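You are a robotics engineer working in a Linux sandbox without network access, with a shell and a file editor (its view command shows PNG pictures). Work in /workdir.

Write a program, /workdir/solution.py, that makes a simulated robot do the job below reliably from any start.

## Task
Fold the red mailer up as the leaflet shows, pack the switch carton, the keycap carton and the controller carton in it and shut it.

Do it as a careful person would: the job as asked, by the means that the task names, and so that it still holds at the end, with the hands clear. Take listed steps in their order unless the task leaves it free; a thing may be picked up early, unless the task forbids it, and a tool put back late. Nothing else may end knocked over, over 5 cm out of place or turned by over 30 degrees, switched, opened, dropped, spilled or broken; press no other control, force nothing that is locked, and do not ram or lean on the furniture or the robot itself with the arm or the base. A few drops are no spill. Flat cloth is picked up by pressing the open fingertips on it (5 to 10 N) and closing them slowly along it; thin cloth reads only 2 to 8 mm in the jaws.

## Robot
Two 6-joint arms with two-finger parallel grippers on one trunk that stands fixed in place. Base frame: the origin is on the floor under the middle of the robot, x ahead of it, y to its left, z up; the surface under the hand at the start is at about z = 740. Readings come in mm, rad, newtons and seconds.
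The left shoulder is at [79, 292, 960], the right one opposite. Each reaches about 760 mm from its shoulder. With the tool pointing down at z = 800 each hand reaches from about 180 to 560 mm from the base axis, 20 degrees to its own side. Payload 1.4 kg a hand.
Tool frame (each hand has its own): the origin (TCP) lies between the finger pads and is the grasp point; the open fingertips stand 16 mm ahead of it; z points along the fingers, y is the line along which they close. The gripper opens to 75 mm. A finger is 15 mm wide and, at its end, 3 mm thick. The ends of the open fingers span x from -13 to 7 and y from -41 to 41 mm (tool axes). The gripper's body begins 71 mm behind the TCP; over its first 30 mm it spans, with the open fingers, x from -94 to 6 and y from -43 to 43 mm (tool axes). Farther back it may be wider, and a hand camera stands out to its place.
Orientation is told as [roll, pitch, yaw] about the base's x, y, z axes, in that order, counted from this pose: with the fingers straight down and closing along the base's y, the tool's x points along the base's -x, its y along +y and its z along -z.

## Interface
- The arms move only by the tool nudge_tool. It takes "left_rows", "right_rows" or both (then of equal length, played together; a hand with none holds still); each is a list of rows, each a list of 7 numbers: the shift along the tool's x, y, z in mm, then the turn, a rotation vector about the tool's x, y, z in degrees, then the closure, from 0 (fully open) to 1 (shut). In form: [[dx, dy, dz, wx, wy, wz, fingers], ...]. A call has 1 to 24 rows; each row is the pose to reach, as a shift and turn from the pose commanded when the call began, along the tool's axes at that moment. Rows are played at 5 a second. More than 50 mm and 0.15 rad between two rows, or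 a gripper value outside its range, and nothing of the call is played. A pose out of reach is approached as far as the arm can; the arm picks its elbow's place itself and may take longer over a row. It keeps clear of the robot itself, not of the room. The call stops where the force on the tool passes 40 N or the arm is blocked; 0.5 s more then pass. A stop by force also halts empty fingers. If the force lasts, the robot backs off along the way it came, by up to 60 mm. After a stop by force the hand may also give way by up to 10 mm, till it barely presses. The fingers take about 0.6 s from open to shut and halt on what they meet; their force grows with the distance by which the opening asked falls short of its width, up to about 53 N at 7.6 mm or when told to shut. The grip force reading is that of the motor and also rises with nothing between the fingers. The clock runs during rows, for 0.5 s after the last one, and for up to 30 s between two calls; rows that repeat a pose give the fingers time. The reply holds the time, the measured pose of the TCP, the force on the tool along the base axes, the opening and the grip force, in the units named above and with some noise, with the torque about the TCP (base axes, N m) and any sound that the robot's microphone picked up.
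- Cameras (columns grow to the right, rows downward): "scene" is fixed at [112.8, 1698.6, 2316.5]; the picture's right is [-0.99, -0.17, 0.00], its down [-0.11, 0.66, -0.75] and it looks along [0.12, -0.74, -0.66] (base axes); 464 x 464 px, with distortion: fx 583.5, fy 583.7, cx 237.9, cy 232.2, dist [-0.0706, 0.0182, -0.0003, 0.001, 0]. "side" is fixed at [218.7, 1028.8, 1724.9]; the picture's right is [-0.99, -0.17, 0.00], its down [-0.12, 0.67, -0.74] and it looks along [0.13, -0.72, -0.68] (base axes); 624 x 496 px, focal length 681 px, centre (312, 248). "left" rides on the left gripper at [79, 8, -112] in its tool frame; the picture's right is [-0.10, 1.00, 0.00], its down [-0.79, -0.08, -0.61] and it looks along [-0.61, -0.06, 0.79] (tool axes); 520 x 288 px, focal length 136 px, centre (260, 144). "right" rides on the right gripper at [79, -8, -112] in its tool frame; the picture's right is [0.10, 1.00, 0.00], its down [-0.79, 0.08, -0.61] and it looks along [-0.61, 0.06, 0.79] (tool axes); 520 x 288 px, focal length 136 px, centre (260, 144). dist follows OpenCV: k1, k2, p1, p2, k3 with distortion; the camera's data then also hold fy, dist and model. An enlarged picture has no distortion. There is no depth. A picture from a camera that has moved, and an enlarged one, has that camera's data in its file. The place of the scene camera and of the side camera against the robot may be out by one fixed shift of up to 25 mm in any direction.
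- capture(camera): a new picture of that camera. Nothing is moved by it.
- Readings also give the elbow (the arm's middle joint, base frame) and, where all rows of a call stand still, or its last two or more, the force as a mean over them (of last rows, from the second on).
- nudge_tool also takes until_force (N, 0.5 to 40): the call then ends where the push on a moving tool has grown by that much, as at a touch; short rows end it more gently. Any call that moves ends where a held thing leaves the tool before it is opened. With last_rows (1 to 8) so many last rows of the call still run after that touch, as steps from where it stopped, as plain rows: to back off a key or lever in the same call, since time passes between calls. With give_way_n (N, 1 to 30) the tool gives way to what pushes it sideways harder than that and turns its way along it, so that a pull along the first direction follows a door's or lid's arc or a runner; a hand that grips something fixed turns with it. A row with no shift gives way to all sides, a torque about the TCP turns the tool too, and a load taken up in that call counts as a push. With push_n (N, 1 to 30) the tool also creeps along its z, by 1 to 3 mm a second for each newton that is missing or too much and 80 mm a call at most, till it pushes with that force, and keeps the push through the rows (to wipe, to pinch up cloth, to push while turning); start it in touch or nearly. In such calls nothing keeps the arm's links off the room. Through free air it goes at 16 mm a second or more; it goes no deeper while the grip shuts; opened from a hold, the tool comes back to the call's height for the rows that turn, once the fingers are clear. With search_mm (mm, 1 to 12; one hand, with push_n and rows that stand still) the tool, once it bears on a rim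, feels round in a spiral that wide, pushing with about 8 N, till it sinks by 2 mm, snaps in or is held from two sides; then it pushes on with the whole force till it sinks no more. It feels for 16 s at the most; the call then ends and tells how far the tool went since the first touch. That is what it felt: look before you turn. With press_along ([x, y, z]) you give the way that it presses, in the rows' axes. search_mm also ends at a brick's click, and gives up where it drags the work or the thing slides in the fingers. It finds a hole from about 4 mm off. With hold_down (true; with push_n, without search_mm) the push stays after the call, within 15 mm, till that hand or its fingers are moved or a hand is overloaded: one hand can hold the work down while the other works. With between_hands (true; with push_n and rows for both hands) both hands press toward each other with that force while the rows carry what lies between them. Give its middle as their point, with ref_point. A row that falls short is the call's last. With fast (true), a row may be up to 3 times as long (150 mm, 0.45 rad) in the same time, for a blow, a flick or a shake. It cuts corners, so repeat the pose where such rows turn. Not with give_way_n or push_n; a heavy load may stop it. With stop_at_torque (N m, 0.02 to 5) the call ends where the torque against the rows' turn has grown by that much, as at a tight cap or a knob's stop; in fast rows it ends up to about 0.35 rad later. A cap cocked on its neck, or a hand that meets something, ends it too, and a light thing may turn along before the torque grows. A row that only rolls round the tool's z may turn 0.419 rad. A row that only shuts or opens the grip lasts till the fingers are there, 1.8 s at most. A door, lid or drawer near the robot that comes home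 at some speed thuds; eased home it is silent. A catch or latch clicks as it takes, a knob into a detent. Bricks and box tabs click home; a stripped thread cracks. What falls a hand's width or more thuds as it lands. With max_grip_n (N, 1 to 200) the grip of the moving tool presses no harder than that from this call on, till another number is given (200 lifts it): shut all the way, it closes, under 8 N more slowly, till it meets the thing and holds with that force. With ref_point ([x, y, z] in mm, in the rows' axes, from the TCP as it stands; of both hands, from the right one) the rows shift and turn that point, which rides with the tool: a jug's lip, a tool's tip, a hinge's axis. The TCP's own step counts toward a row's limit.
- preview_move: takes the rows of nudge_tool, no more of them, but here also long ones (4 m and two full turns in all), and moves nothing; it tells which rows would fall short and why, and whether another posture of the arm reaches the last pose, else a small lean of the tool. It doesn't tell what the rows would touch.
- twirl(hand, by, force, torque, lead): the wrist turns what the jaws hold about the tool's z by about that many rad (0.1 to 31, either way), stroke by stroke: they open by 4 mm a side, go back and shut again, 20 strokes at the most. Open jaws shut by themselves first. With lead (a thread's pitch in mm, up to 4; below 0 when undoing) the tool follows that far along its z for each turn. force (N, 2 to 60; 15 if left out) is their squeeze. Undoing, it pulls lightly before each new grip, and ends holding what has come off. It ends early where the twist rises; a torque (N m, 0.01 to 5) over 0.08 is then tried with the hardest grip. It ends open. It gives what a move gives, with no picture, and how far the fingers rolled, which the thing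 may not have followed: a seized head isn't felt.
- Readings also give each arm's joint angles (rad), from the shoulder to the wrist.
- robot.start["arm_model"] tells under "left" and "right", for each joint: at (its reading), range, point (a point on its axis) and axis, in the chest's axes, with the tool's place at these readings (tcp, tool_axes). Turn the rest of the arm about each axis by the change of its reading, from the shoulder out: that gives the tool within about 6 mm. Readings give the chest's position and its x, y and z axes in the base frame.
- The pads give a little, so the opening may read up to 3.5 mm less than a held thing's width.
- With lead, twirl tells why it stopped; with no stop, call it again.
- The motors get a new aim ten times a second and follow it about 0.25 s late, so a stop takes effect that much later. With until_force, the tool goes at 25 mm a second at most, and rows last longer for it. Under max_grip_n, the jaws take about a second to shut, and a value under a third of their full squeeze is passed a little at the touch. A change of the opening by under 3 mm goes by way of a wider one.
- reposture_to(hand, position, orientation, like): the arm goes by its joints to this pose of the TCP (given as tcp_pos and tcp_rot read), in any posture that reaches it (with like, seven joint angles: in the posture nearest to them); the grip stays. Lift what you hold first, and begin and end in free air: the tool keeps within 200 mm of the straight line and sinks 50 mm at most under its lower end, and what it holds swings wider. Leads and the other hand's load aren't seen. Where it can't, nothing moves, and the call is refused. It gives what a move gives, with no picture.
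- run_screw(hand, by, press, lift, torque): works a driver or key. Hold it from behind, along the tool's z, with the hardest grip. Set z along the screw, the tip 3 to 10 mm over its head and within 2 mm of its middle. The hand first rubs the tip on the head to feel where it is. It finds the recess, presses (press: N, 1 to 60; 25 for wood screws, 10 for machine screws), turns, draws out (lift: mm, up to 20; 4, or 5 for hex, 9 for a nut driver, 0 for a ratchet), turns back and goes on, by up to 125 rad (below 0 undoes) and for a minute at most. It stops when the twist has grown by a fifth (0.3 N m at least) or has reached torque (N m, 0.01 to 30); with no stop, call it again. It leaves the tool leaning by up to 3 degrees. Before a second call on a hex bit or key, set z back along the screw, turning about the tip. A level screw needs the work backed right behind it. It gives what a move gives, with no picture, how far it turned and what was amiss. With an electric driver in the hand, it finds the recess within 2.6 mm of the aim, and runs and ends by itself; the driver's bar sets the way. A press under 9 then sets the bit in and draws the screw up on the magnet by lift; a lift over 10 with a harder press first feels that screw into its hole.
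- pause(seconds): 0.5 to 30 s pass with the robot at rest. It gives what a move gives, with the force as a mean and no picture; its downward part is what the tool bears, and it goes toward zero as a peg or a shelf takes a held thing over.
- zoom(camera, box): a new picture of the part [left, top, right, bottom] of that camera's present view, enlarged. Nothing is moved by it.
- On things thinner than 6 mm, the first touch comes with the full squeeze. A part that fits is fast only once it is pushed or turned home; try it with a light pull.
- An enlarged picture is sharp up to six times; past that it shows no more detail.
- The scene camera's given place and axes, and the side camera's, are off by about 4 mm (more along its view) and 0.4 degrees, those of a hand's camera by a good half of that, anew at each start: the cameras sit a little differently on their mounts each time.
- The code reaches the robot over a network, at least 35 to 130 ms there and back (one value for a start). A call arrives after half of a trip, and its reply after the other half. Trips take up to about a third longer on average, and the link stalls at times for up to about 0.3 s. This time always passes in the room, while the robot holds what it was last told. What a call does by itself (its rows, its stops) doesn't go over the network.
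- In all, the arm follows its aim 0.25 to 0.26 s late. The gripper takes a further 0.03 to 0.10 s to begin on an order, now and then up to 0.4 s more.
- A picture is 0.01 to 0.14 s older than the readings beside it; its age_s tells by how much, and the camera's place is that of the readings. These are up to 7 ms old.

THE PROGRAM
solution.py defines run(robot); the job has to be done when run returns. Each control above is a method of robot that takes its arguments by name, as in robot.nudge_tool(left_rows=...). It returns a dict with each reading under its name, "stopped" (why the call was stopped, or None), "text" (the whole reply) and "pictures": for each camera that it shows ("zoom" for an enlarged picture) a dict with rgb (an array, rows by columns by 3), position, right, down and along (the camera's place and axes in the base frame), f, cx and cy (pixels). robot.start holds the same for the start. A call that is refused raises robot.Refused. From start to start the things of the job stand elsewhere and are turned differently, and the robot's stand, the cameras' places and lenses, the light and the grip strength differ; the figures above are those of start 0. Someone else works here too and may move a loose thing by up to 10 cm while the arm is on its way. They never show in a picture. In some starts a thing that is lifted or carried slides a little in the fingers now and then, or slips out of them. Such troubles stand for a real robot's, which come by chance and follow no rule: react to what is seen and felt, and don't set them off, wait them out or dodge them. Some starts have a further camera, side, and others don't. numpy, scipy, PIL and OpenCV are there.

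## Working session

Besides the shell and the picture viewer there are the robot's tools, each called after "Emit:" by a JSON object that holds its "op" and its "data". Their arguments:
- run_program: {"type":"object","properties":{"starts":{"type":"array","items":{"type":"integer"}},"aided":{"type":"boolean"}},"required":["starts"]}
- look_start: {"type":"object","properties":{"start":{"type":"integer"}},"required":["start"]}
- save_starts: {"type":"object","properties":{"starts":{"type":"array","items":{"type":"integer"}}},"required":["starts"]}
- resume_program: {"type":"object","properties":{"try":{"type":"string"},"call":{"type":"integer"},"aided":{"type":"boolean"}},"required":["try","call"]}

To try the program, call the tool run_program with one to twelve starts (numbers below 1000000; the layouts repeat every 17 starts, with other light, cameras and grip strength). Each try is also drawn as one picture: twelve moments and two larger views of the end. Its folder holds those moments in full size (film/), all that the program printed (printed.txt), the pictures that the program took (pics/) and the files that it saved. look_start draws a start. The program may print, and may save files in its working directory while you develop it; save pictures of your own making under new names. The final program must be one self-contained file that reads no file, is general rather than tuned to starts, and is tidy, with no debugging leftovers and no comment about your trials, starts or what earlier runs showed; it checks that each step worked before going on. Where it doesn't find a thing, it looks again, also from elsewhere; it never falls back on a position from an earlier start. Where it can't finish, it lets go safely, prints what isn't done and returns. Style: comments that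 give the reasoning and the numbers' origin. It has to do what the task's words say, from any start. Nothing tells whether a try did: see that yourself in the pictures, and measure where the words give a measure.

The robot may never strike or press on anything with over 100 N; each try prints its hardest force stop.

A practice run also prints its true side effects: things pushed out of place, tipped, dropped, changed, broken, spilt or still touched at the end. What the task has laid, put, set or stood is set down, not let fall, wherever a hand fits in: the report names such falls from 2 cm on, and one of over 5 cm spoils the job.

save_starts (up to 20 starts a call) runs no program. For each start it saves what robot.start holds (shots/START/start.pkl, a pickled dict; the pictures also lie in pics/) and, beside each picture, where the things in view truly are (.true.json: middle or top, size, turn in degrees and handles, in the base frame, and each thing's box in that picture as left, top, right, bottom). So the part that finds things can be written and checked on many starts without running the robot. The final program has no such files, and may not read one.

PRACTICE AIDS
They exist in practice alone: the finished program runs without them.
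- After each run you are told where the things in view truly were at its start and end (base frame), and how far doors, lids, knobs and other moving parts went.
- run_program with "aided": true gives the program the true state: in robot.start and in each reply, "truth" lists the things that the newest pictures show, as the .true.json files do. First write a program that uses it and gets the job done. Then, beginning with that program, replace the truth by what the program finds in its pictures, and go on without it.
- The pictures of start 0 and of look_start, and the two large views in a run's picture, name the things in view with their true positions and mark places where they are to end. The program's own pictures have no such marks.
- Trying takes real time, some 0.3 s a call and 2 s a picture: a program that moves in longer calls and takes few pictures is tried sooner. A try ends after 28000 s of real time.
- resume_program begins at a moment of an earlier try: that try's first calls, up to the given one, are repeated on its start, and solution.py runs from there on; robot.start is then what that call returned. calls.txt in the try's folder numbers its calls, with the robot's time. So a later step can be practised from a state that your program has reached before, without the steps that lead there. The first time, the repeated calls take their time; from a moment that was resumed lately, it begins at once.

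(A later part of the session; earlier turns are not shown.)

```bash
cd /workdir; cat src/d_see.py src/f_look.py
```

```text
# ------------------------------------------------------------------------------ seeing the mailer

class Shot:
    """A picture, the pose of its camera, and which of its pixels show the red card."""

    def __init__(self, picture, camera):
        self.lens = {key: picture[key] for key in ('f', 'fy', 'cx', 'cy', 'dist') if key in picture}
        self.rgb, self.camera = picture['rgb'].astype('f4'), camera
        self.size = np.array(self.rgb.shape[1::-1])
        R, G, B = cv2.GaussianBlur(self.rgb, (0, 0), 0.6).transpose(2, 0, 1)
        # Ratios of colours hold in any light. The black fingers are neither card nor background:
        # they may hide either, and background has to be brighter than the card's green to count.
        self.card = (R - G > 0.38 * R) & (R - G > 10) & (B > 0.6 * G) & (B < 1.6 * G + 5)
        self.background = (R - G < 0.25 * R) & (G > 1.15 * (np.median(G[self.card]) if self.card.any() else 40))
        self.vote = self.card.astype('f4') - self.background

    def pixel(self, X):
        """Where points in the camera's frame lie in the picture."""
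        x, y = np.moveaxis(X[..., :2] / np.maximum(X[..., 2:], 1e-3), -1, 0)
        lens = self.lens
        if 'dist' in lens:
            k1, k2, p1, p2, k3 = lens['dist']
            r = np.minimum(x * x + y * y, 6)
            x, y = x * k + 2 * p1 * x * y + p2 * (r + 2 * x * x), y * k + p1 * (r + 2 * y * y) + 2 * p2 * x * y
        return np.stack([x * lens['f'] + lens['cx'], y * lens.get('fy', lens['f']) + lens['cy']], -1) - 0.5

    def at(self, image, points):
        """An image's values at a two-dimensional array of points in the base frame."""
        return sample(image, self.pixel(apply(inv(self.camera), points)))


def sample(image, xy):
    """An image's values between its pixels; 0 outside of it."""
    return cv2.remap(image.astype('f4'), np.clip(xy, -9, 9999).astype('f4'), None, cv2.INTER_LINEAR)


def seen_faces(view, fold):
    """The panels' poses in a camera, each moved to the face of the card that the camera sees."""
    poses = [view @ T for T in panel_poses(fold).values()]
    return [T @ pose([0, 0, CARD * (-T[:3, 2] @ T[:3, 3] > CARD / 2)]) for T in poses]


def silhouette(shot, faces):
    mask = np.zeros(shot.card.shape, 'u1')
    X = place_rim(faces, RIM)
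    xy = np.round(shot.pixel(X).clip(-9999, 9999) * 16).astype('i4')
    for index in np.unique(RIM_PANEL[X[:, 2] > 10]):
        cv2.fillPoly(mask, [xy[(RIM_PANEL == index) & (X[:, 2] > 10)]], 1, shift=4)
    return cv2.morphologyEx(mask, cv2.MORPH_CLOSE, np.ones((3, 3), 'u1'))


def overlap(shots, box, fold):
    """Card pixels that the model covers less the background pixels that it covers."""
    return sum(shot.vote[silhouette(shot, seen_faces(inv(shot.camera) @ box, fold)) > 0].sum() for shot in shots)


def mismatch(shots, box, fold):
    """The share of the mailer's picture that the model gets wrong by more than a pixel or two."""
    wrong = area = 0
    for shot in shots:
        mask = silhouette(shot, seen_faces(inv(shot.camera) @ box, fold))
        # Print on the lid and cartons in the tray are holes in the card, and no mismatch.
        outlines = cv2.findContours(shot.card.astype('u1'), cv2.RETR_EXTERNAL, cv2.CHAIN_APPROX_SIMPLE)[0]
        filled = cv2.drawContours(np.zeros_like(mask), outlines, -1, 1, -1)
        patches = cv2.connectedComponents(filled)[1]
        card = np.isin(patches, patches[(mask & filled) > 0])
        margin = np.ones((5, 5), 'u1')
        wrong += (card & ~cv2.dilate(mask, margin).astype(bool)).sum()
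        wrong += (shot.background & ~card & cv2.erode(mask, margin).astype(bool)).sum()
        area += (card & (mask > 0)).sum()
    return (wrong + 50) / (area + 50)


def search_box(shots, box, fold, span, turn):
    """The pose within a span (mm) and a turn of `box` that puts most of the model's points on card."""
    points = place_rim(panel_poses(fold).values(), RIM - np.resize([3, 12, 22], (len(RIM), 1)) * RIM_OUT)[::5]
    x, y, yaw = *box[:2, 3], yaw_of(box)
    step, swing = min(20, span / 3), min(8, turn / 2)
    for _ in range(3):
        shifts = np.array([(x + dx, y + dy, TABLE) for dx, dy in product(np.arange(-span, span + 0.1, step), repeat=2)])
        yaws = yaw + np.arange(-turn, turn + 0.1, swing)
        votes = [cv2.GaussianBlur(shot.vote, (0, 0), 0.5 + step / 6) for shot in shots]
        scores = np.array([sum(shot.at(vote, shifts[:, None] + points @ rz(angle).T).sum(1)
                               for shot, vote in zip(shots, votes)) for angle in yaws])
        best_yaw, best_shift = np.unravel_index(scores.argmax(), scores.shape)
        x, y, yaw = *shifts[best_shift, :2], yaws[best_yaw]
        span, turn, step, swing = step, swing, step / 3, swing / 3
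    return on_table(x, y, yaw)


def edge_offsets(shot, view, fold, reach):
    """The model's outline points: their numbers, places in the camera, picture normals, and how many
    pixels farther out the edge of the card is seen."""
    faces = seen_faces(view, fold)
    X = place_rim(faces, RIM)
    xy = shot.pixel(X)
    along = shot.pixel(place_rim(faces, RIM + np.cross(RIM_OUT, [0, 0, 1]))) - xy
    outward = shot.pixel(place_rim(faces, RIM + RIM_OUT)) - xy
    normal = along[:, ::-1] * [1, -1] / (np.linalg.norm(along, axis=1)[:, None] + 1e-9)
    normal *= np.sign((normal * outward).sum(1))[:, None]
    inside = sample(silhouette(shot, faces), xy[:, None] + np.array([-4, -2, 2, 3.5, 5, 7])[:, None] * normal[:, None]) > 0.5
    used = np.flatnonzero((X[:, 2] > 20) & (xy > 3).all(1) & (xy < shot.size - 4).all(1)
                          & inside[:, :2].all(1) & ~inside[:, 2:].any(1))
    if not len(used):
        return used, X[used], normal[used], np.zeros(0)
    # Along each normal, in half pixels: the steepest fall of redness with card before it and
    # background behind it, nearer ones preferred.
    offsets = np.arange(-reach - 6, reach + 8.1, 0.5)
    line = xy[used, None] + offsets[:, None] * normal[used, None]
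    red = sample(shot.rgb[..., 0] - shot.rgb[..., 1], line)
    card, background = sample(shot.card, line) > 0.5, sample(shot.background, line) > 0.5
    k = np.arange(12, len(offsets) - 16)
    fall = red[:, k - 2] + red[:, k - 1] - red[:, k + 1] - red[:, k + 2]
    is_edge = card[:, k - 5] & ~card[:, k + 5] & (background[:, k + 8] | background[:, k + 15])
    score = fall * is_edge * (1 - 0.5 * np.abs(offsets[k]) / reach)
    around = np.clip(score.argmax(1)[:, None] + np.arange(-3, 4), 0, len(k) - 1)
    fall = np.take_along_axis(fall, around, 1)
    weight = np.maximum(fall - 0.3 * fall[:, 3:4], 0)
    found = (weight * offsets[k][around]).sum(1) / (weight.sum(1) + 1e-9)
    good = score.max(1) > 5
    return used[good], X[used[good]], normal[used[good]], found[good]


Fit = namedtuple('Fit', 'box fold cameras points scatter covariance')


def fit_edges(shots, box, fold, doubt, box_doubt=(50, 0.5), camera_doubt=(0.7, 0.003), reaches=(10, 6, 4, 3, 2, 2)):
    """Fit the model's outline to the card's edges. `doubt` names creases and how far each may be
    off; the other two tell that (mm, rad) for the mailer's pose and for the cameras."""
    fold, cameras = {**dict.fromkeys(doubt, 0.0), **fold}, [shot.camera for shot in shots]
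    own = 3 + len(doubt)
    spread = np.r_[box_doubt[0], box_doubt, np.radians(list(doubt.values())), np.tile(np.repeat(camera_doubt, 3), len(shots))]
    total = np.zeros(len(spread))
    for reach in reaches:
        poses, slopes, offsets = panel_poses(fold), [], []
        for i, (shot, camera) in enumerate(zip(shots, cameras)):
            view = inv(camera) @ box
            used, X, normal, found = edge_offsets(shot, view, fold, reach)
            per_mm = shot.lens['f'] * np.c_[normal / X[:, 2:], -(normal * X[:, :2]).sum(1) / X[:, 2] ** 2]
            J = np.zeros((len(used), len(spread)))
            J[:, :2] = per_mm @ view[:3, :2]
            J[:, 2] = (np.cross(view[:3, 2], X - view[:3, 3]) * per_mm).sum(1)
            for j, name in enumerate(doubt):
                (point, axis), T = crease(name), view @ poses[name]
                J[:, 3 + j] = (np.cross(T[:3, :3] @ axis, X - apply(T, point)) * per_mm).sum(1) * RIM_MOVED_BY[name][used]
            J[:, own + 6 * i:own + 6 * i + 6] = -np.c_[per_mm, np.cross(X, per_mm)]
            slopes.append(J)
            offsets.append(found)
        J, found = np.vstack(slopes), np.concatenate(offsets)
        if len(found) < 20:
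            return Fit(box, fold, cameras, 0, np.inf, np.diag(spread ** 2))
        step = np.zeros(len(spread))
        for tolerance in (reach, reach / 2, reach / 4, max(0.3, reach / 6)):      # false edges lose weight
            weight = 4 / reach ** 2 / (1 + ((found - J @ step) / tolerance) ** 2)
            covariance = np.linalg.inv(J.T @ (J * weight[:, None]) + np.diag(spread ** -2))
            step = covariance @ (J.T @ (weight * found) - total / spread ** 2)
        total += step
        box = box @ pose([*step[:2], 0], rotation([0, 0, step[2]]))
        fold.update({name: fold[name] + np.degrees(turn) for name, turn in zip(doubt, step[3:])})
        cameras = [camera @ twist(step[own + 6 * i:own + 6 * i + 6]) for i, camera in enumerate(cameras)]
    left = np.abs(found - J @ step)
    return Fit(box, fold, cameras, int((left < 1).sum()), np.median(left), covariance)


# ------------------------------------------------------------------------- looking and common moves

# From beside the mailer the fingers hide nothing of it. From there, though, the front wall and its
# ears stand before other card; from farther back they show against the table.
BESIDE = Way((240, -20, 150), held(10, 15), gap=0)
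FARTHER_BACK = Way((200, 90, 80), held(20, 0, 55), gap=0)
WALL_TOP = (90, -20, 62)       # a firm place on a finished side wall
FINGER_END = np.array([[x, y, 16.0] for x in (-4, 6) for y in (-2.2, 2.2)])


def lookout_frame(rig):
    return on_table(np.clip(rig.box[0, 3], 310, 430), np.clip(rig.box[1, 3], -50, 50), -90)


def scan_creases(shots, box, fold, ranges):
    """Try each of the named creases through its range and keep the angle that covers the card best."""
    fold = dict(fold)
    for name, (low, high) in 2 * list(ranges.items()):
        angles = [fold.get(name, 0), *np.arange(low, high + 1, 8.0)]
        scores = np.array([overlap(shots, box, {**fold, name: angle}) for angle in angles])
        if scores.max() > scores[0] + 30:
            fold[name] = angles[scores.argmax()]
    return fold


def fit_mailer(shots, box, fold, ranges):
    """The mailer's pose and angles near the expected ones, or else within 12 cm; and their mismatch."""
    best = np.inf, box, fold
    for span, turn in ((24, 6), (120, 32)):
        place = search_box(shots, box, fold, span, turn)
        angles = scan_creases(shots, place, fold, ranges)
        place = search_box(shots, place, angles, 9, 3)
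        doubt = {name: 8 if name in ranges else 2.5 for name in PANELS if name in ranges or fold.get(name, 0) > 3}
        fit = fit_edges(shots, place, angles, doubt)
        wrong = mismatch(shots, fit.box, fit.fold)
        if wrong < best[0]:
            best = wrong, fit.box, fit.fold
        if wrong < 0.02:
            break
    return best


def shots_from(rig, way, frame):
    rig.mirror(way, way, frame=frame)
    return [rig.shot(hand) for hand in HANDS]


def look(rig, ranges):
    """Stand back and bring the model up to date; `ranges` bounds the creases that may have changed."""
    frame = lookout_frame(rig)
    rig.shots = shots_from(rig, BESIDE, frame)
    if 'front' in ranges:
        rig.shots += shots_from(rig, FARTHER_BACK, frame)
        rig.mirror(BESIDE, frame=frame)
    wrong, box, fold = fit_mailer(rig.shots, rig.box, rig.fold, ranges)
    if wrong > 0.05:
        # Look again from above and let every crease that has been worked take any angle.
        rig.shots += shots_from(rig, shifted(BESIDE, (-20, -30, 60)), frame)
        rig.mirror(BESIDE, frame=frame)
        wrong, box, fold = fit_mailer(rig.shots, box, fold, {**dict.fromkeys(rig.fold, (0, 104)), **ranges})
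    if wrong > 0.1:
        raise Trouble('the mailer does not look as expected')
    rig.box, rig.fold = box, fold


def withdraw(rig):
    """After a mishap: let go and back out along the fingers. The hand that pinches thin card
    goes last, so that the mailer does not come along with the other one."""
    for hand in sorted(HANDS, key=rig.width, reverse=True):
        gap = min(rig.width(hand) + 30, FULL_GAP) if rig.width(hand) > 1.5 else 0
        here = Row(rig.arm[hand].true_pose(), np.zeros(6), gap)
        for rows in ([here] * 4, [here._replace(pose=here.pose @ pose([0, 0, -80]))]):
            with suppress(Trouble):     # the swing below starts from wherever the hand has got to
                rig.move(hand, *rows, max_grip_n=200)
    for hand in HANDS:
        rig.swing(hand, BESIDE._replace(gap=None), lookout_frame(rig))


def on_panel(fold, name, point):
    return apply(panel_poses(fold)[name], point)


def sole(turn):
    """The lowest corner of the shut fingers."""
    return FINGER_END[(FINGER_END @ turn[2]).argmin()]


def land(place, turn, force, top=25):
    """Set the fingers down gently and press."""
    return ([Way(np.add(place, (0, 0, z)), turn, part=sole(turn), gap=0) for z in (top, 13, 7, 3.5)]
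            + [Way(place, turn, (0, 0, -newtons), sole(turn)) for newtons in (min(force, 2), force)])


def pin(place, turn, force):
    """Come in from the side, over the walls, and hold the card down on the table."""
    return [Way(np.add(place, shift), turn, gap=0) for shift in ((25, -10, 105), (8, -4, 45))] + land(place, turn, force)


def unpin(place, turn):
    return [Way(place, turn, (0, 0, -2), sole(turn))] + [Way(np.add(place, shift), turn)
                                                        for shift in ((0, 0, 8), (8, -4, 45), (25, -10, 105))]


def drag(rig, goal):
    """Slide the mailer toward a pose, by 40 degrees at most, under two fingertips.

    They hold on the card only a little better than the card on the table (0.5), so it may take several goes.
    """
    start, press = rig.box, 8
    askew = wrapped(yaw_of(start) + 90)
    goal = blend(start, goal, 1 / max(1, np.ceil(abs(askew) / 40)))
    down, along, up = {}, {}, {}
    for hand in HANDS:
        mirrored = np.array([SIDE[hand], 1, 1])
        if abs(askew) > 50:
            # 95 mm from its middle the flat blank is whole all round; midway the hands stand side by side.
            spot = rz(np.copysign(20, askew) - askew) @ (mirrored * (95, 0, CARD))
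        else:
            spot = mirrored * (WALL_TOP if rig.fold.get(f'{hand} outer', 0) > 80 else (180, 0, CARD))
        path = np.array([mirrored * apply(inv(AHEAD) @ blend(start, goal, s), spot) for s in np.linspace(0, 1, 9)])
        # Near the robot the wrist leans away from it, for the camera's sake; far from it, toward it.
        turn = held(15, np.interp(path[:, 1].min(), [230, 330, 420], [-16, 0, 12]))
        down[hand] = [Way(path[0] + [20, 0, 60], turn), *land(path[0], turn, press)]
        along[hand] = [Way(b, turn, press * (0.52 * unit(b - a + 1e-6) - [0, 0, 1]), sole(turn)) for a, b in zip(path, path[1:])]
        up[hand] = [Way(path[-1] + [0, 0, z], turn) for z in (0, 30)]
    rig.move_both(down, AHEAD)
    rig.box = goal
    rig.move_both(along, AHEAD, in_step=True)
    rig.move_both(up, AHEAD)
```

```bash
cd /workdir; cat src/g_cartons.py src/i_pack.py src/j_lid.py src/k_main.py
```

```text
# ------------------------------------------------------------------------------------- the cartons
# A carton's frame is laid like the mailer's: u across it, v along it.

SIZES = {'switch': (38, 80, 19), 'keycap': (40, 80, 16), 'controller': (32, 60, 16)}
# The hand's outermost points (camera, rails, motor) and the corner of the robot's own shelf, with room.
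HAND_HULL = np.array([[107, 0, -122], [88, 0, -103], *product((-94, 6), (-43, 43), (-71, -94)), [-74, 0, -160]])
SHELF_X, SHELF_Z = 180, 862
SURVEY_VIEWS = (Way((380, 270, 150), held(), gap=0), Way((330, 480, 130), held(0, 15), gap=0))
# Beside the work and clear of the hands, in easy reach for packing: (x, distance from the middle).
PARKING = list(product((480, 370, 425), (375, 425)))
LOW, HIGH = 26, 76      # how high a carton is carried over the other cartons and over the 62 mm walls
Taken = namedtuple('Taken', 'hand name frame pitch')


def carton_pixels(shot, name, table):
    """Which pixels have a carton's colour, and which tell anything at all (black ones don't).

    Blue against red, as a logarithm and counted from the table's own, is -1.3 for the yellow
    carton, 1.2 for the blue one and 0.2 for the white one."""
    R, G, B = (np.log(cv2.GaussianBlur(shot.rgb, (0, 0), 0.7) + 3) - table).transpose(2, 0, 1)
    own = {'switch': (B - R < -0.45) & (G - R > -0.4), 'keycap': B - R > 0.55,
           'controller': (B - R > 0.09) & (B - R < 0.5)}[name]
    known = np.maximum(R, B) > -0.85
    return own & known, known


def find_carton(shots, name, middle=(420, 0), reach=(300, 520), mm=2.5):
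    """A carton's pose from its patch in a top view, or None. The view is laid at half its height:
    a slanted look then widens the patch alike to both sides."""
    width, length, height = SIZES[name]
    x, y = np.meshgrid(*[centre + np.arange(-half, half, mm) for centre, half in zip(middle, reach)])
    points, votes = np.dstack([x, y, np.full_like(x, TABLE + height / 2)]), 0
    for shot in shots:
        bare = (shot.at(shot.background, points) > 0.9) & (x > 280) & (x < max(560, middle[0] + 60))
        if bare.sum() > 100:
            table = np.log(np.median(shot.at(shot.rgb, points)[bare], 0) + 3)
            own, known = carton_pixels(shot, name, table)
            near = np.linalg.norm(points - shot.camera[:3, 3], axis=2) / 300
            votes = votes + shot.at(2.0 * own - known, points) / near ** 4
    patches = cv2.morphologyEx(np.atleast_2d(votes > 0).astype('u1'), cv2.MORPH_CLOSE, np.ones((int(8 / mm) | 1,) * 2, 'u1'))
    patches = cv2.morphologyEx(patches, cv2.MORPH_OPEN, np.ones((int(5 / mm) | 1,) * 2, 'u1'))
    best, found = 0.75, None
    for outline in cv2.findContours(patches, cv2.RETR_EXTERNAL, cv2.CHAIN_APPROX_NONE)[0]:
        centre, sides, angle = cv2.minAreaRect(outline)
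        if min(sides) > 2:
            size = (np.sort(sides) + 1) * mm
            unlike = np.abs(np.log(size / (width, length))).sum() + 1 - cv2.contourArea(outline) / np.prod(sides)
            if unlike < best:
                best, found = unlike, on_table(x[0, 0] + mm * centre[0], y[0, 0] + mm * centre[1], angle + 90 * (sides[0] > sides[1]))
    return found


def survey(rig, names):
    """Look over the table, from more and more places, till these cartons are found."""
    shots = []
    for way, frame in ((BESIDE, lookout_frame(rig)), *product(SURVEY_VIEWS, [AHEAD])):
        shots += shots_from(rig, way, frame)
        found = {name: find_carton(shots, name) for name in names}
        if all(carton is not None for carton in found.values()):
            rig.cartons.update(found)
            return
    raise Trouble('a carton is not to be seen')


def usable(rig, hand, way, frame):
    """Whether a waypoint is in reach, with the elbow bent, the joints off their limits and the hand off the shelf."""
    arm, T = rig.arm[hand], rig.resolve(hand, way, frame).pose
    hull = apply(T, HAND_HULL)
    if ((hull[:, 0] < SHELF_X) & (hull[:, 2] < SHELF_Z)).any():
        return False
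    q, miss = arm.readings_for(T, arm.chain.at)
    return miss < 1 and np.minimum(q - arm.chain.low, arm.chain.high - q).min() > 0.1 and q[2] > 0.35


def grip_on(pitch, lean=0, above=0, gap=None):
    """The fingers across a carton, their ends 4 mm over the table. Pitched fingers are set back so
    that they cross the middle of its sides; leaning ones are raised for the lower finger's sake."""
    return Way((0, -26 * sin(pitch), 4 + 22 * sin(abs(lean)) + above), held(lean, pitch), gap=gap)


def choose_grip(rig, hand, carton, pitches, leans=(0,)):
    """The most upright way to take a carton: its frame (either end ahead), the pitch and the lean."""
    frames = sorted((carton, carton @ pose(R=rz(180))), key=lambda frame: -frame[0, 1])
    for lean, pitch, frame in product(leans, pitches, frames):
        if all(usable(rig, hand, grip_on(pitch, lean, above), frame) for above in (60, 0)):
            return frame, pitch, lean
    return None


def hand_for(place):
    return 'left' if place[1, 3] > 0 else 'right'


def pick(rig, name, pitches, leans=(0,)):
    """Take a carton up, with a close look just before."""
    width = SIZES[name][0]
    for _ in range(5):
        if name not in rig.cartons:
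            survey(rig, [name])
        hand = hand_for(rig.cartons[name])
        choice = choose_grip(rig, hand, rig.cartons[name], pitches, leans)
        if choice is None:
            raise Trouble(f'the {name} carton lies out of reach')
        frame, pitch, lean = choice
        rig.swing(hand, grip_on(pitch, lean, 60, FULL_GAP), frame)
        seen = find_carton([rig.shot(hand, [160, 10, 360, 170])], name, frame[:2, 3], (90, 90), 1)
        del rig.cartons[name]
        if seen is None:
            continue
        rig.cartons[name] = seen
        seen = seen @ pose(R=rz(180 * (seen[:3, 0] @ frame[:3, 0] < 0)))
        if np.linalg.norm((seen - frame)[:2, 3]) > 25 or abs(wrapped(yaw_of(seen) - yaw_of(frame))) > 15:
            continue
        rig.move(hand, *[grip_on(pitch, lean, above, width + 24) for above in (28, 12, 0, 0)], frame=seen)
        rig.grip([hand], 0, 20)
        if 12 < rig.width(hand) < width + 6:
            rig.carrying = Taken(hand, name, seen, pitch)
            rig.move(hand, grip_on(pitch, lean, LOW), frame=seen)
            return rig.carrying
        rig.grip([hand], FULL_GAP)
        rig.move(hand, grip_on(pitch, lean, 60), frame=seen)
    raise Trouble(f'the {name} carton could not be picked up')


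def check_held(rig):
    if rig.width(rig.carrying.hand) < 12:
        raise Trouble(f'the {rig.carrying.name} carton slipped out')


def set_down(rig, spot):
    hand, name, _, pitch = rig.carrying
    rig.move(hand, *[grip_on(pitch, 0, above) for above in (LOW, 8, 1, 0)], frame=spot)
    check_held(rig)
    rig.grip([hand], rig.width(hand) + 16)
    rig.cartons[name], rig.carrying = spot, None
    rig.move(hand, grip_on(pitch, 0, 30), grip_on(pitch, 0, 60), frame=spot)


def put_back(rig):
    """After a mishap with a carton: set it down where it was taken or, if it is lost, forget where that was."""
    hand, name, frame, pitch = rig.carrying
    if rig.width(hand) < 12:
        del rig.cartons[name]
        rig.carrying = None
    else:
        rise = pose([0, 0, max(0, TABLE + HIGH + 4 - rig.arm[hand].tip()[2])])
        rig.move(hand, Row(rise @ rig.arm[hand].true_pose(), np.zeros(6), None), grip_on(pitch, 0, HIGH), frame=frame)
        set_down(rig, frame)


def footprint(name, carton):
    width, length, _ = SIZES[name]
    return apply(carton, [(u * width, v * length, 0) for u, v in product((-0.5, 0, 0.5), np.linspace(-0.5, 0.5, 5))])


def parked(rig, name):
    carton = rig.cartons.get(name, AHEAD)
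    return 355 < carton[0, 3] < 500 and 360 < abs(carton[1, 3]) < 440 and abs(carton[0, 1]) > cos(20)


def park(rig, name):
    """Move a carton out of the way of the folding, to the first place that leaves room for the fingers."""
    hand, _, _, pitch = pick(rig, name, (0, 12, 25, 37, 46), (0, 7, -7, 13, -13))
    others = np.vstack([apply(rig.box, place_rim(panel_poses(rig.fold).values(), RIM))]
                       + [footprint(other, carton) for other, carton in rig.cartons.items() if other != name])

    def room(spot):
        gaps = np.linalg.norm(footprint(name, spot)[:, None, :2] - others[:, :2], axis=2)
        return min(gaps.min(), 25) if usable(rig, hand, grip_on(pitch, 0, 60), spot) else -1

    set_down(rig, max((on_table(x, -SIDE[hand] * y, -90) for x, y in PARKING), key=room))


# ----------------------------------------------------------------------------------------- packing
# Where across the tray each carton is lowered and where it is let go. The thick fingers fit between
# the side walls only within 40 mm of the middle, so the second carton shoves the first one outward.

BERTHS = {'switch': (-38, -38), 'controller': (10, -10), 'keycap': (38, 38)}
PACKING_PITCH = 25      # keeps the fingers' back off the lid and their front off the front wall


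def pack(rig, name):
    """Set a carton down in the tray, lengthwise, and clear of where the tuck and the wings will come."""
    hand = pick(rig, name, [PACKING_PITCH]).hand

    def over(u, above, v=2):
        return shifted(grip_on(PACKING_PITCH, 0, above), (u * SIDE[hand], v, 0))

    lowered, released = BERTHS[name]
    outside = SIDE[hand] * 150
    rig.move(hand, over(1.2 * outside, LOW, -20))
    check_held(rig)
    rig.move(hand, over(outside, HIGH, -20), over(lowered, HIGH, -10), over(lowered, HIGH - 6), over(lowered, HIGH - 6))
    check_held(rig)
    rig.move(hand, *[over(lowered, above) for above in (50, 30, 15, 6, 6)])
    if rig.off_aim(hand)[2] > 8:
        raise Trouble(f'the {name} carton caught on something')
    rig.move(hand, over(released, 6), over(released, CARD), over(released, CARD))
    rig.grip([hand], rig.width(hand) + 6)
    del rig.cartons[name]
    rig.carrying = None
    rig.move(hand, over(released, 30), over(released, 70), over(released, 85, -25), over(outside, 95, -25))


def in_tray(rig, name):
    """Whether a good part of a carton's top is seen between the walls."""
    width, length, height = SIZES[name]
    u, v = np.meshgrid(np.arange(-84, 85, 2.0), np.arange(-48, 49, 2.0))
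    points = apply(rig.box, np.dstack([u, v, np.full_like(u, CARD + height)]))
    beside = apply(rig.box, np.dstack([u + 130 * np.sign(u), v, 0 * u]))
    seen = False
    for shot in rig.shots:
        bare = shot.at(shot.background, beside) > 0.9
        if bare.sum() > 100:
            table = np.log(np.median(shot.at(shot.rgb, beside)[bare], 0) + 3)
            seen = seen | (shot.at(carton_pixels(shot, name, table)[0], points) > 0.5)
    seen = cv2.morphologyEx(np.atleast_2d(seen).astype('u1'), cv2.MORPH_OPEN, np.ones((5, 5), 'u1'))
    return 4 * seen.sum() > 0.3 * width * length


# -------------------------------------------------------------------------------- shutting the lid
# `ajar` is the lid's angle over the tray. Tuck and wings spring back to about 50 degrees, so each of
# them has to be held while it goes in: the wings first, as they meet the walls first.

def on_wing(fold, wing, down=0, slant=28, pull=0, **rest):
    panel = panel_poses({**fold, 'right wing': wing})['right wing']
    return pinching(panel, (113, 172, CARD / 2), slant, force=(0, -pull, -down), **rest)


def fold_tuck(rig):
    """Take the tuck from its side and turn it square, while the left hand steadies the lid by its wing."""
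    lid, tuck, wing = (rig.fold.get(name, 0) for name in ('lid', 'tuck', 'left wing'))

    def bent(angle, give=0):
        return {**rig.fold, 'tuck': angle, 'lid': lid - give}

    def on_tuck(fold, pull=0, **rest):
        return pinching(panel_poses(fold)['tuck'], (57, 234, CARD / 2), 22, force=(0, pull, 0), **rest)

    rig.move_both({'right': [Way((200, 20, 190), held(40, 0, 60), gap=45), *[on_tuck(bent(tuck), out=out) for out in (75, 35, 0)]],
                   'left': [Way((200, 10, 160), held(35, 0, 60), gap=45), *[on_wing(rig.fold, wing, out=out) for out in (55, 25, 0)]]})
    rig.grip(HANDS, 0, 40)
    # The lid is drawn back a little meanwhile, so that its own crease does not take a set.
    up = [bent(angle, 6 * (angle / 93) ** 2) for angle in np.linspace(tuck, 93, 7)[1:]]
    rig.move_both({'right': [on_tuck(fold, min(1, fold['tuck'] / 20)) for fold in up],
                   'left': [on_wing(fold, wing, 3) for fold in up]}, in_step=True)
    rig.wait(2)
    down = bent(72, 3), bent(52)
    rig.move_both({'right': [on_tuck(fold) for fold in down], 'left': [on_wing(fold, wing, 3) for fold in down]}, in_step=True)
    rig.move_both({'right': [on_tuck(bent(52), out=out, gap=22) for out in (0, 35, 75)],
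                   'left': [on_wing(rig.fold, wing, out=out, gap=22) for out in (0, 25, 55)]}, max_grip_n=200)
    rig.fold['tuck'] = 50


def astride(ajar, tuck, on_lid, on_tuck, u, lean, wider=0):
    """The open fingers over the tuck's crease, their tips so far from it on the lid and on the tuck."""
    poses, edge = panel_poses({'back': 90, 'lid': 90 - ajar, 'tuck': tuck}), PANELS['tuck'].at[1]
    far, near = apply(poses['lid'], (u, edge - on_lid, 0)), apply(poses['tuck'], (u, edge + on_tuck, 0))
    span = far - near
    return Way((far + near) / 2 - wider / 2 * unit(span), rx(np.degrees(np.arctan2(span[2], span[1]))) @ held(lean, 0, 90),
               part=(4, 0, 16), gap=np.linalg.norm(span) + wider)


def on_ridge(ajar, down=0, above=0, tuck=55):
    return shifted(astride(ajar, tuck, 12, 18, 15, np.interp(ajar, [35, 60], [40, 58])), (0, 0, above), (0, 0, -down))


def squeezing(ajar, tuck, moment, above=0, wider=0):
    """Closing the fingers folds the tuck under the lid; together they put this moment on the lid's crease."""
    on_tuck, on_lid = np.interp(tuck, [55, 118], [40, 33]), np.interp(tuck, [50, 110], [25, 31])
    depth = PANELS['tuck'].at[1] - PANELS['lid'].at[1]
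    near = 163 * np.clip((tuck - 52) / 41, 0, 1) / on_tuck
    far = max(0, moment - near * (on_tuck + depth * cos(tuck))) / (depth - on_lid)
    way = astride(ajar, tuck, on_lid, on_tuck, 5, np.interp(tuck / 2 - ajar, [-30, 10], [58, 40]), wider)
    return shifted(way, (0, 0, above), rx(tuck - ajar) @ [0, 0, -near] + rx(-ajar) @ [0, 0, -far])


def on_lid(ajar, pitch, gap, force, above=0):
    """The far finger alone on the lid."""
    return Way(on_panel({'back': 90, 'lid': 90 - ajar}, 'lid', (5, 178.6, 0)) + [0, 0, above], rx(pitch) @ held(40, 0, 90),
               rx(-ajar) @ [0, 0, -force], (4, -gap / 2, 16), gap)


def shut_lid(rig):
    """Lead both wings in between the side walls, then the tuck behind the front wall, and press the lid home."""
    back, wings = rig.fold['back'], {hand: rig.fold.get(f'{hand} wing', 0) for hand in HANDS}

    def carried(ajar, down=3, pull=1, **rest):
        upright = np.interp(ajar, [75, 97], [89, back])
        return on_wing({'back': upright, 'lid': 180 - ajar - upright}, 91, down, 28 + max(0, 74 - ajar), pull, **rest)

    def let_go(outs):
        return [carried(54, 0, 0, out=out, gap=14) for out in outs]

    rig.move_both({hand: [Way((200, 10, 160), held(35, 0, 60), gap=45),
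                          *[on_wing(rig.fold, wings[hand], out=out) for out in (55, 25, 0)]] for hand in HANDS})
    rig.grip(HANDS, 0, 35)
    rig.move_both({hand: [on_wing(rig.fold, angle, 2) for angle in np.linspace(wings[hand], 91, 6)[1:]] for hand in HANDS},
                  in_step=True)
    rig.mirror(*map(carried, (90, 82, 75)))
    # From here on the hands cannot turn with the lid, so the wings swivel in a light grip. They are
    # caught between the walls below 61 degrees; one hand or the other keeps the lid under that.
    rig.grip(HANDS, 0, 6, 2)
    rig.mirror(*map(carried, (70, 65, 60, 54)))
    rig.move('left', *let_go((0, 25, 60)), Way((170, -70, 150), held(45, 35, 50), gap=28), on_ridge(55, 0, 45, 80),
             on_ridge(60, 0, 18), on_ridge(60, 0, 6), on_ridge(60, 1), on_ridge(60, 3.5))
    rig.move('right', *let_go((0, 25, 55)), max_grip_n=200)
    wall = WALL_TOP, held(22, 12)
    rig.move_both({'left': [on_ridge(*step) for step in ((58, 6), (54, 5), (48, 3.5), (42, 3))],
                   'right': [Way((150, -60, 130), held(15, 50, 5), gap=0), Way((110, -30, 105), wall[1])]})
    rig.move('right', *land(*wall, 20))
    # At 118 degrees the tuck's edge passes inside the front wall.
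    rig.move('left', squeezing(45, 55, 0, 5, -20), squeezing(45, 55, 60, 2), squeezing(45, 55, 100),
             *[squeezing(45, tuck, 170) for tuck in (65, 80, 95, 107, 118)])
    rig.move('left', *[squeezing(*step, 260) for step in ((40, 118), (35, 118), (31, 118), (27, 116), (22, 112))])
    rig.move('left', *[on_lid(*step) for step in ((21, 20, 48, 4), (19, 5, 60, 5), (10, 3, 60, 7), (0, 0, 60, 8), (-2, 0, 60, 9))])
    rig.wait(SETTLE)
    rig.move('left', *[on_lid(0, 0, 60, 0, above) for above in (0, 15, 50)])
    rig.move('right', *unpin(*wall))
    rig.fold.update({'back': 90, 'lid': 90, 'tuck': 90, 'left wing': 90, 'right wing': 90})


# ---------------------------------------------------------------------------------------- the job

# `done` tells from the last look whether the step is needed; `ranges` bounds the creases that it moves;
# `place` is where the mailer has to lie for it.
Step = namedtuple('Step', 'title done act ranges place', defaults=(None,))
TRIES = 4
WORKPLACE = on_table(425, 0, -90)       # both hands reach all round the tray here


def recover(rig):
    if rig.carrying:
        put_back(rig)
    withdraw(rig)


def lies_at(rig, goal, shift, turn):
    return np.linalg.norm((rig.box - goal)[:2, 3]) < shift and abs(wrapped(yaw_of(rig.box) - yaw_of(goal))) < turn


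def carry_out(rig, step, tries=TRIES):
    """Repeat a step till its result is seen."""
    for _ in range(tries):
        if step.done():
            return
        if step.place is not None and not lies_at(rig, step.place, 16, 6):
            carry_out(rig, Step('bring the mailer to its place', partial(lies_at, rig, step.place, 10, 4),
                                partial(drag, rig, step.place), {}), 14)
        try:
            step.act()
        except Trouble as trouble:
            print(f'While trying to {step.title}: {trouble}')
            recover(rig)
        look(rig, step.ranges)
    if not step.done():
        raise Trouble(f'could not {step.title}')


def plan(rig):
    """The steps in the leaflet's order, each with its test."""
    def past(least, *names):
        return lambda: all(rig.fold.get(name, 0) >= least for name in names)

    def rolled(hand):
        return past(82, f'{hand} outer')() and rig.fold[f'{hand} top'] + rig.fold[f'{hand} inner'] > 150

    lid = {'back': (0, 96), 'lid': (-8, 16), 'right wing': (0, 24)}
    walls = {'front': (48, 96), 'back': (48, 96), 'lid': (-8, 8)}
    flaps = {'tuck': (0, 96), 'left wing': (0, 96), 'right wing': (0, 96)}
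    for name in SIZES:
        yield Step(f'put the {name} carton aside', partial(parked, rig, name), partial(park, rig, name), {})
    # The flat lid reaches far, so the blank lies as near as the table's edge allows: it has lain that near before.
    nearest = apply(rig.box, RIM)[:, 0].min()
    yield Step('lift the back wall', past(55, 'back'), partial(lift_back, rig), lid,
               on_table(np.clip(nearest + 55, 290, 370), -20, -90))
    yield Step('lift the front wall', past(14, 'front'), partial(start_front, rig), {**lid, 'front': (0, 40)}, WORKPLACE)
    yield Step('raise the front wall', past(62, 'front'), partial(raise_front, rig), {**walls, 'front': (0, 96)}, WORKPLACE)
    yield Step('raise the back wall', past(76, 'back'), partial(raise_back, rig), walls, WORKPLACE)
    for hand in ('right', 'left'):
        ears = f'{hand} front ear', f'{hand} back ear'
        yield Step(f'fold the {hand} ears in', past(70, *ears), partial(fold_ears, rig, hand),
                   {**walls, **dict.fromkeys(ears, (0, 96))}, WORKPLACE)
    for hand in ('right', 'left'):
        yield Step(f'lift the {hand} flap', past(15, f'{hand} outer'), partial(start_flap, rig, hand),
                   {'back': (48, 96), f'{hand} outer': (0, 48)}, WORKPLACE)
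        yield Step(f'roll the {hand} side wall', partial(rolled, hand), partial(roll_side, rig, hand),
                   {**walls, **{f'{hand} {name}': (0, 104) for name in ('outer', 'top', 'inner')}}, WORKPLACE)
    for name in BERTHS:
        yield Step(f'pack the {name} carton', partial(in_tray, rig, name), partial(pack, rig, name), {}, WORKPLACE)
    yield Step('fold the tuck', past(40, 'tuck'), partial(fold_tuck, rig), {**flaps, 'lid': (-8, 16)}, WORKPLACE)
    yield Step('shut the lid', past(84, 'lid'), partial(shut_lid, rig), {'lid': (0, 96), **flaps}, WORKPLACE)


def get_bearings(rig):
    for _ in range(TRIES):
        try:
            calibrate(rig)
            survey(rig, SIZES)
            return
        except Trouble as trouble:
            print(f'While looking round: {trouble}')
    raise Trouble('the things were not found')


def run(robot):
    rig, steps = Rig(robot), None
    try:
        get_bearings(rig)
        steps = list(plan(rig))
        while steps:
            carry_out(rig, steps[0])
            steps.pop(0)
        print('The mailer is folded, packed and shut.')
    except Trouble as trouble:
        print(f'Stopped: {trouble}. Not done:', '; '.join(step.title for step in steps) if steps else 'the whole job')
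        with suppress(Trouble):
            recover(rig)
```

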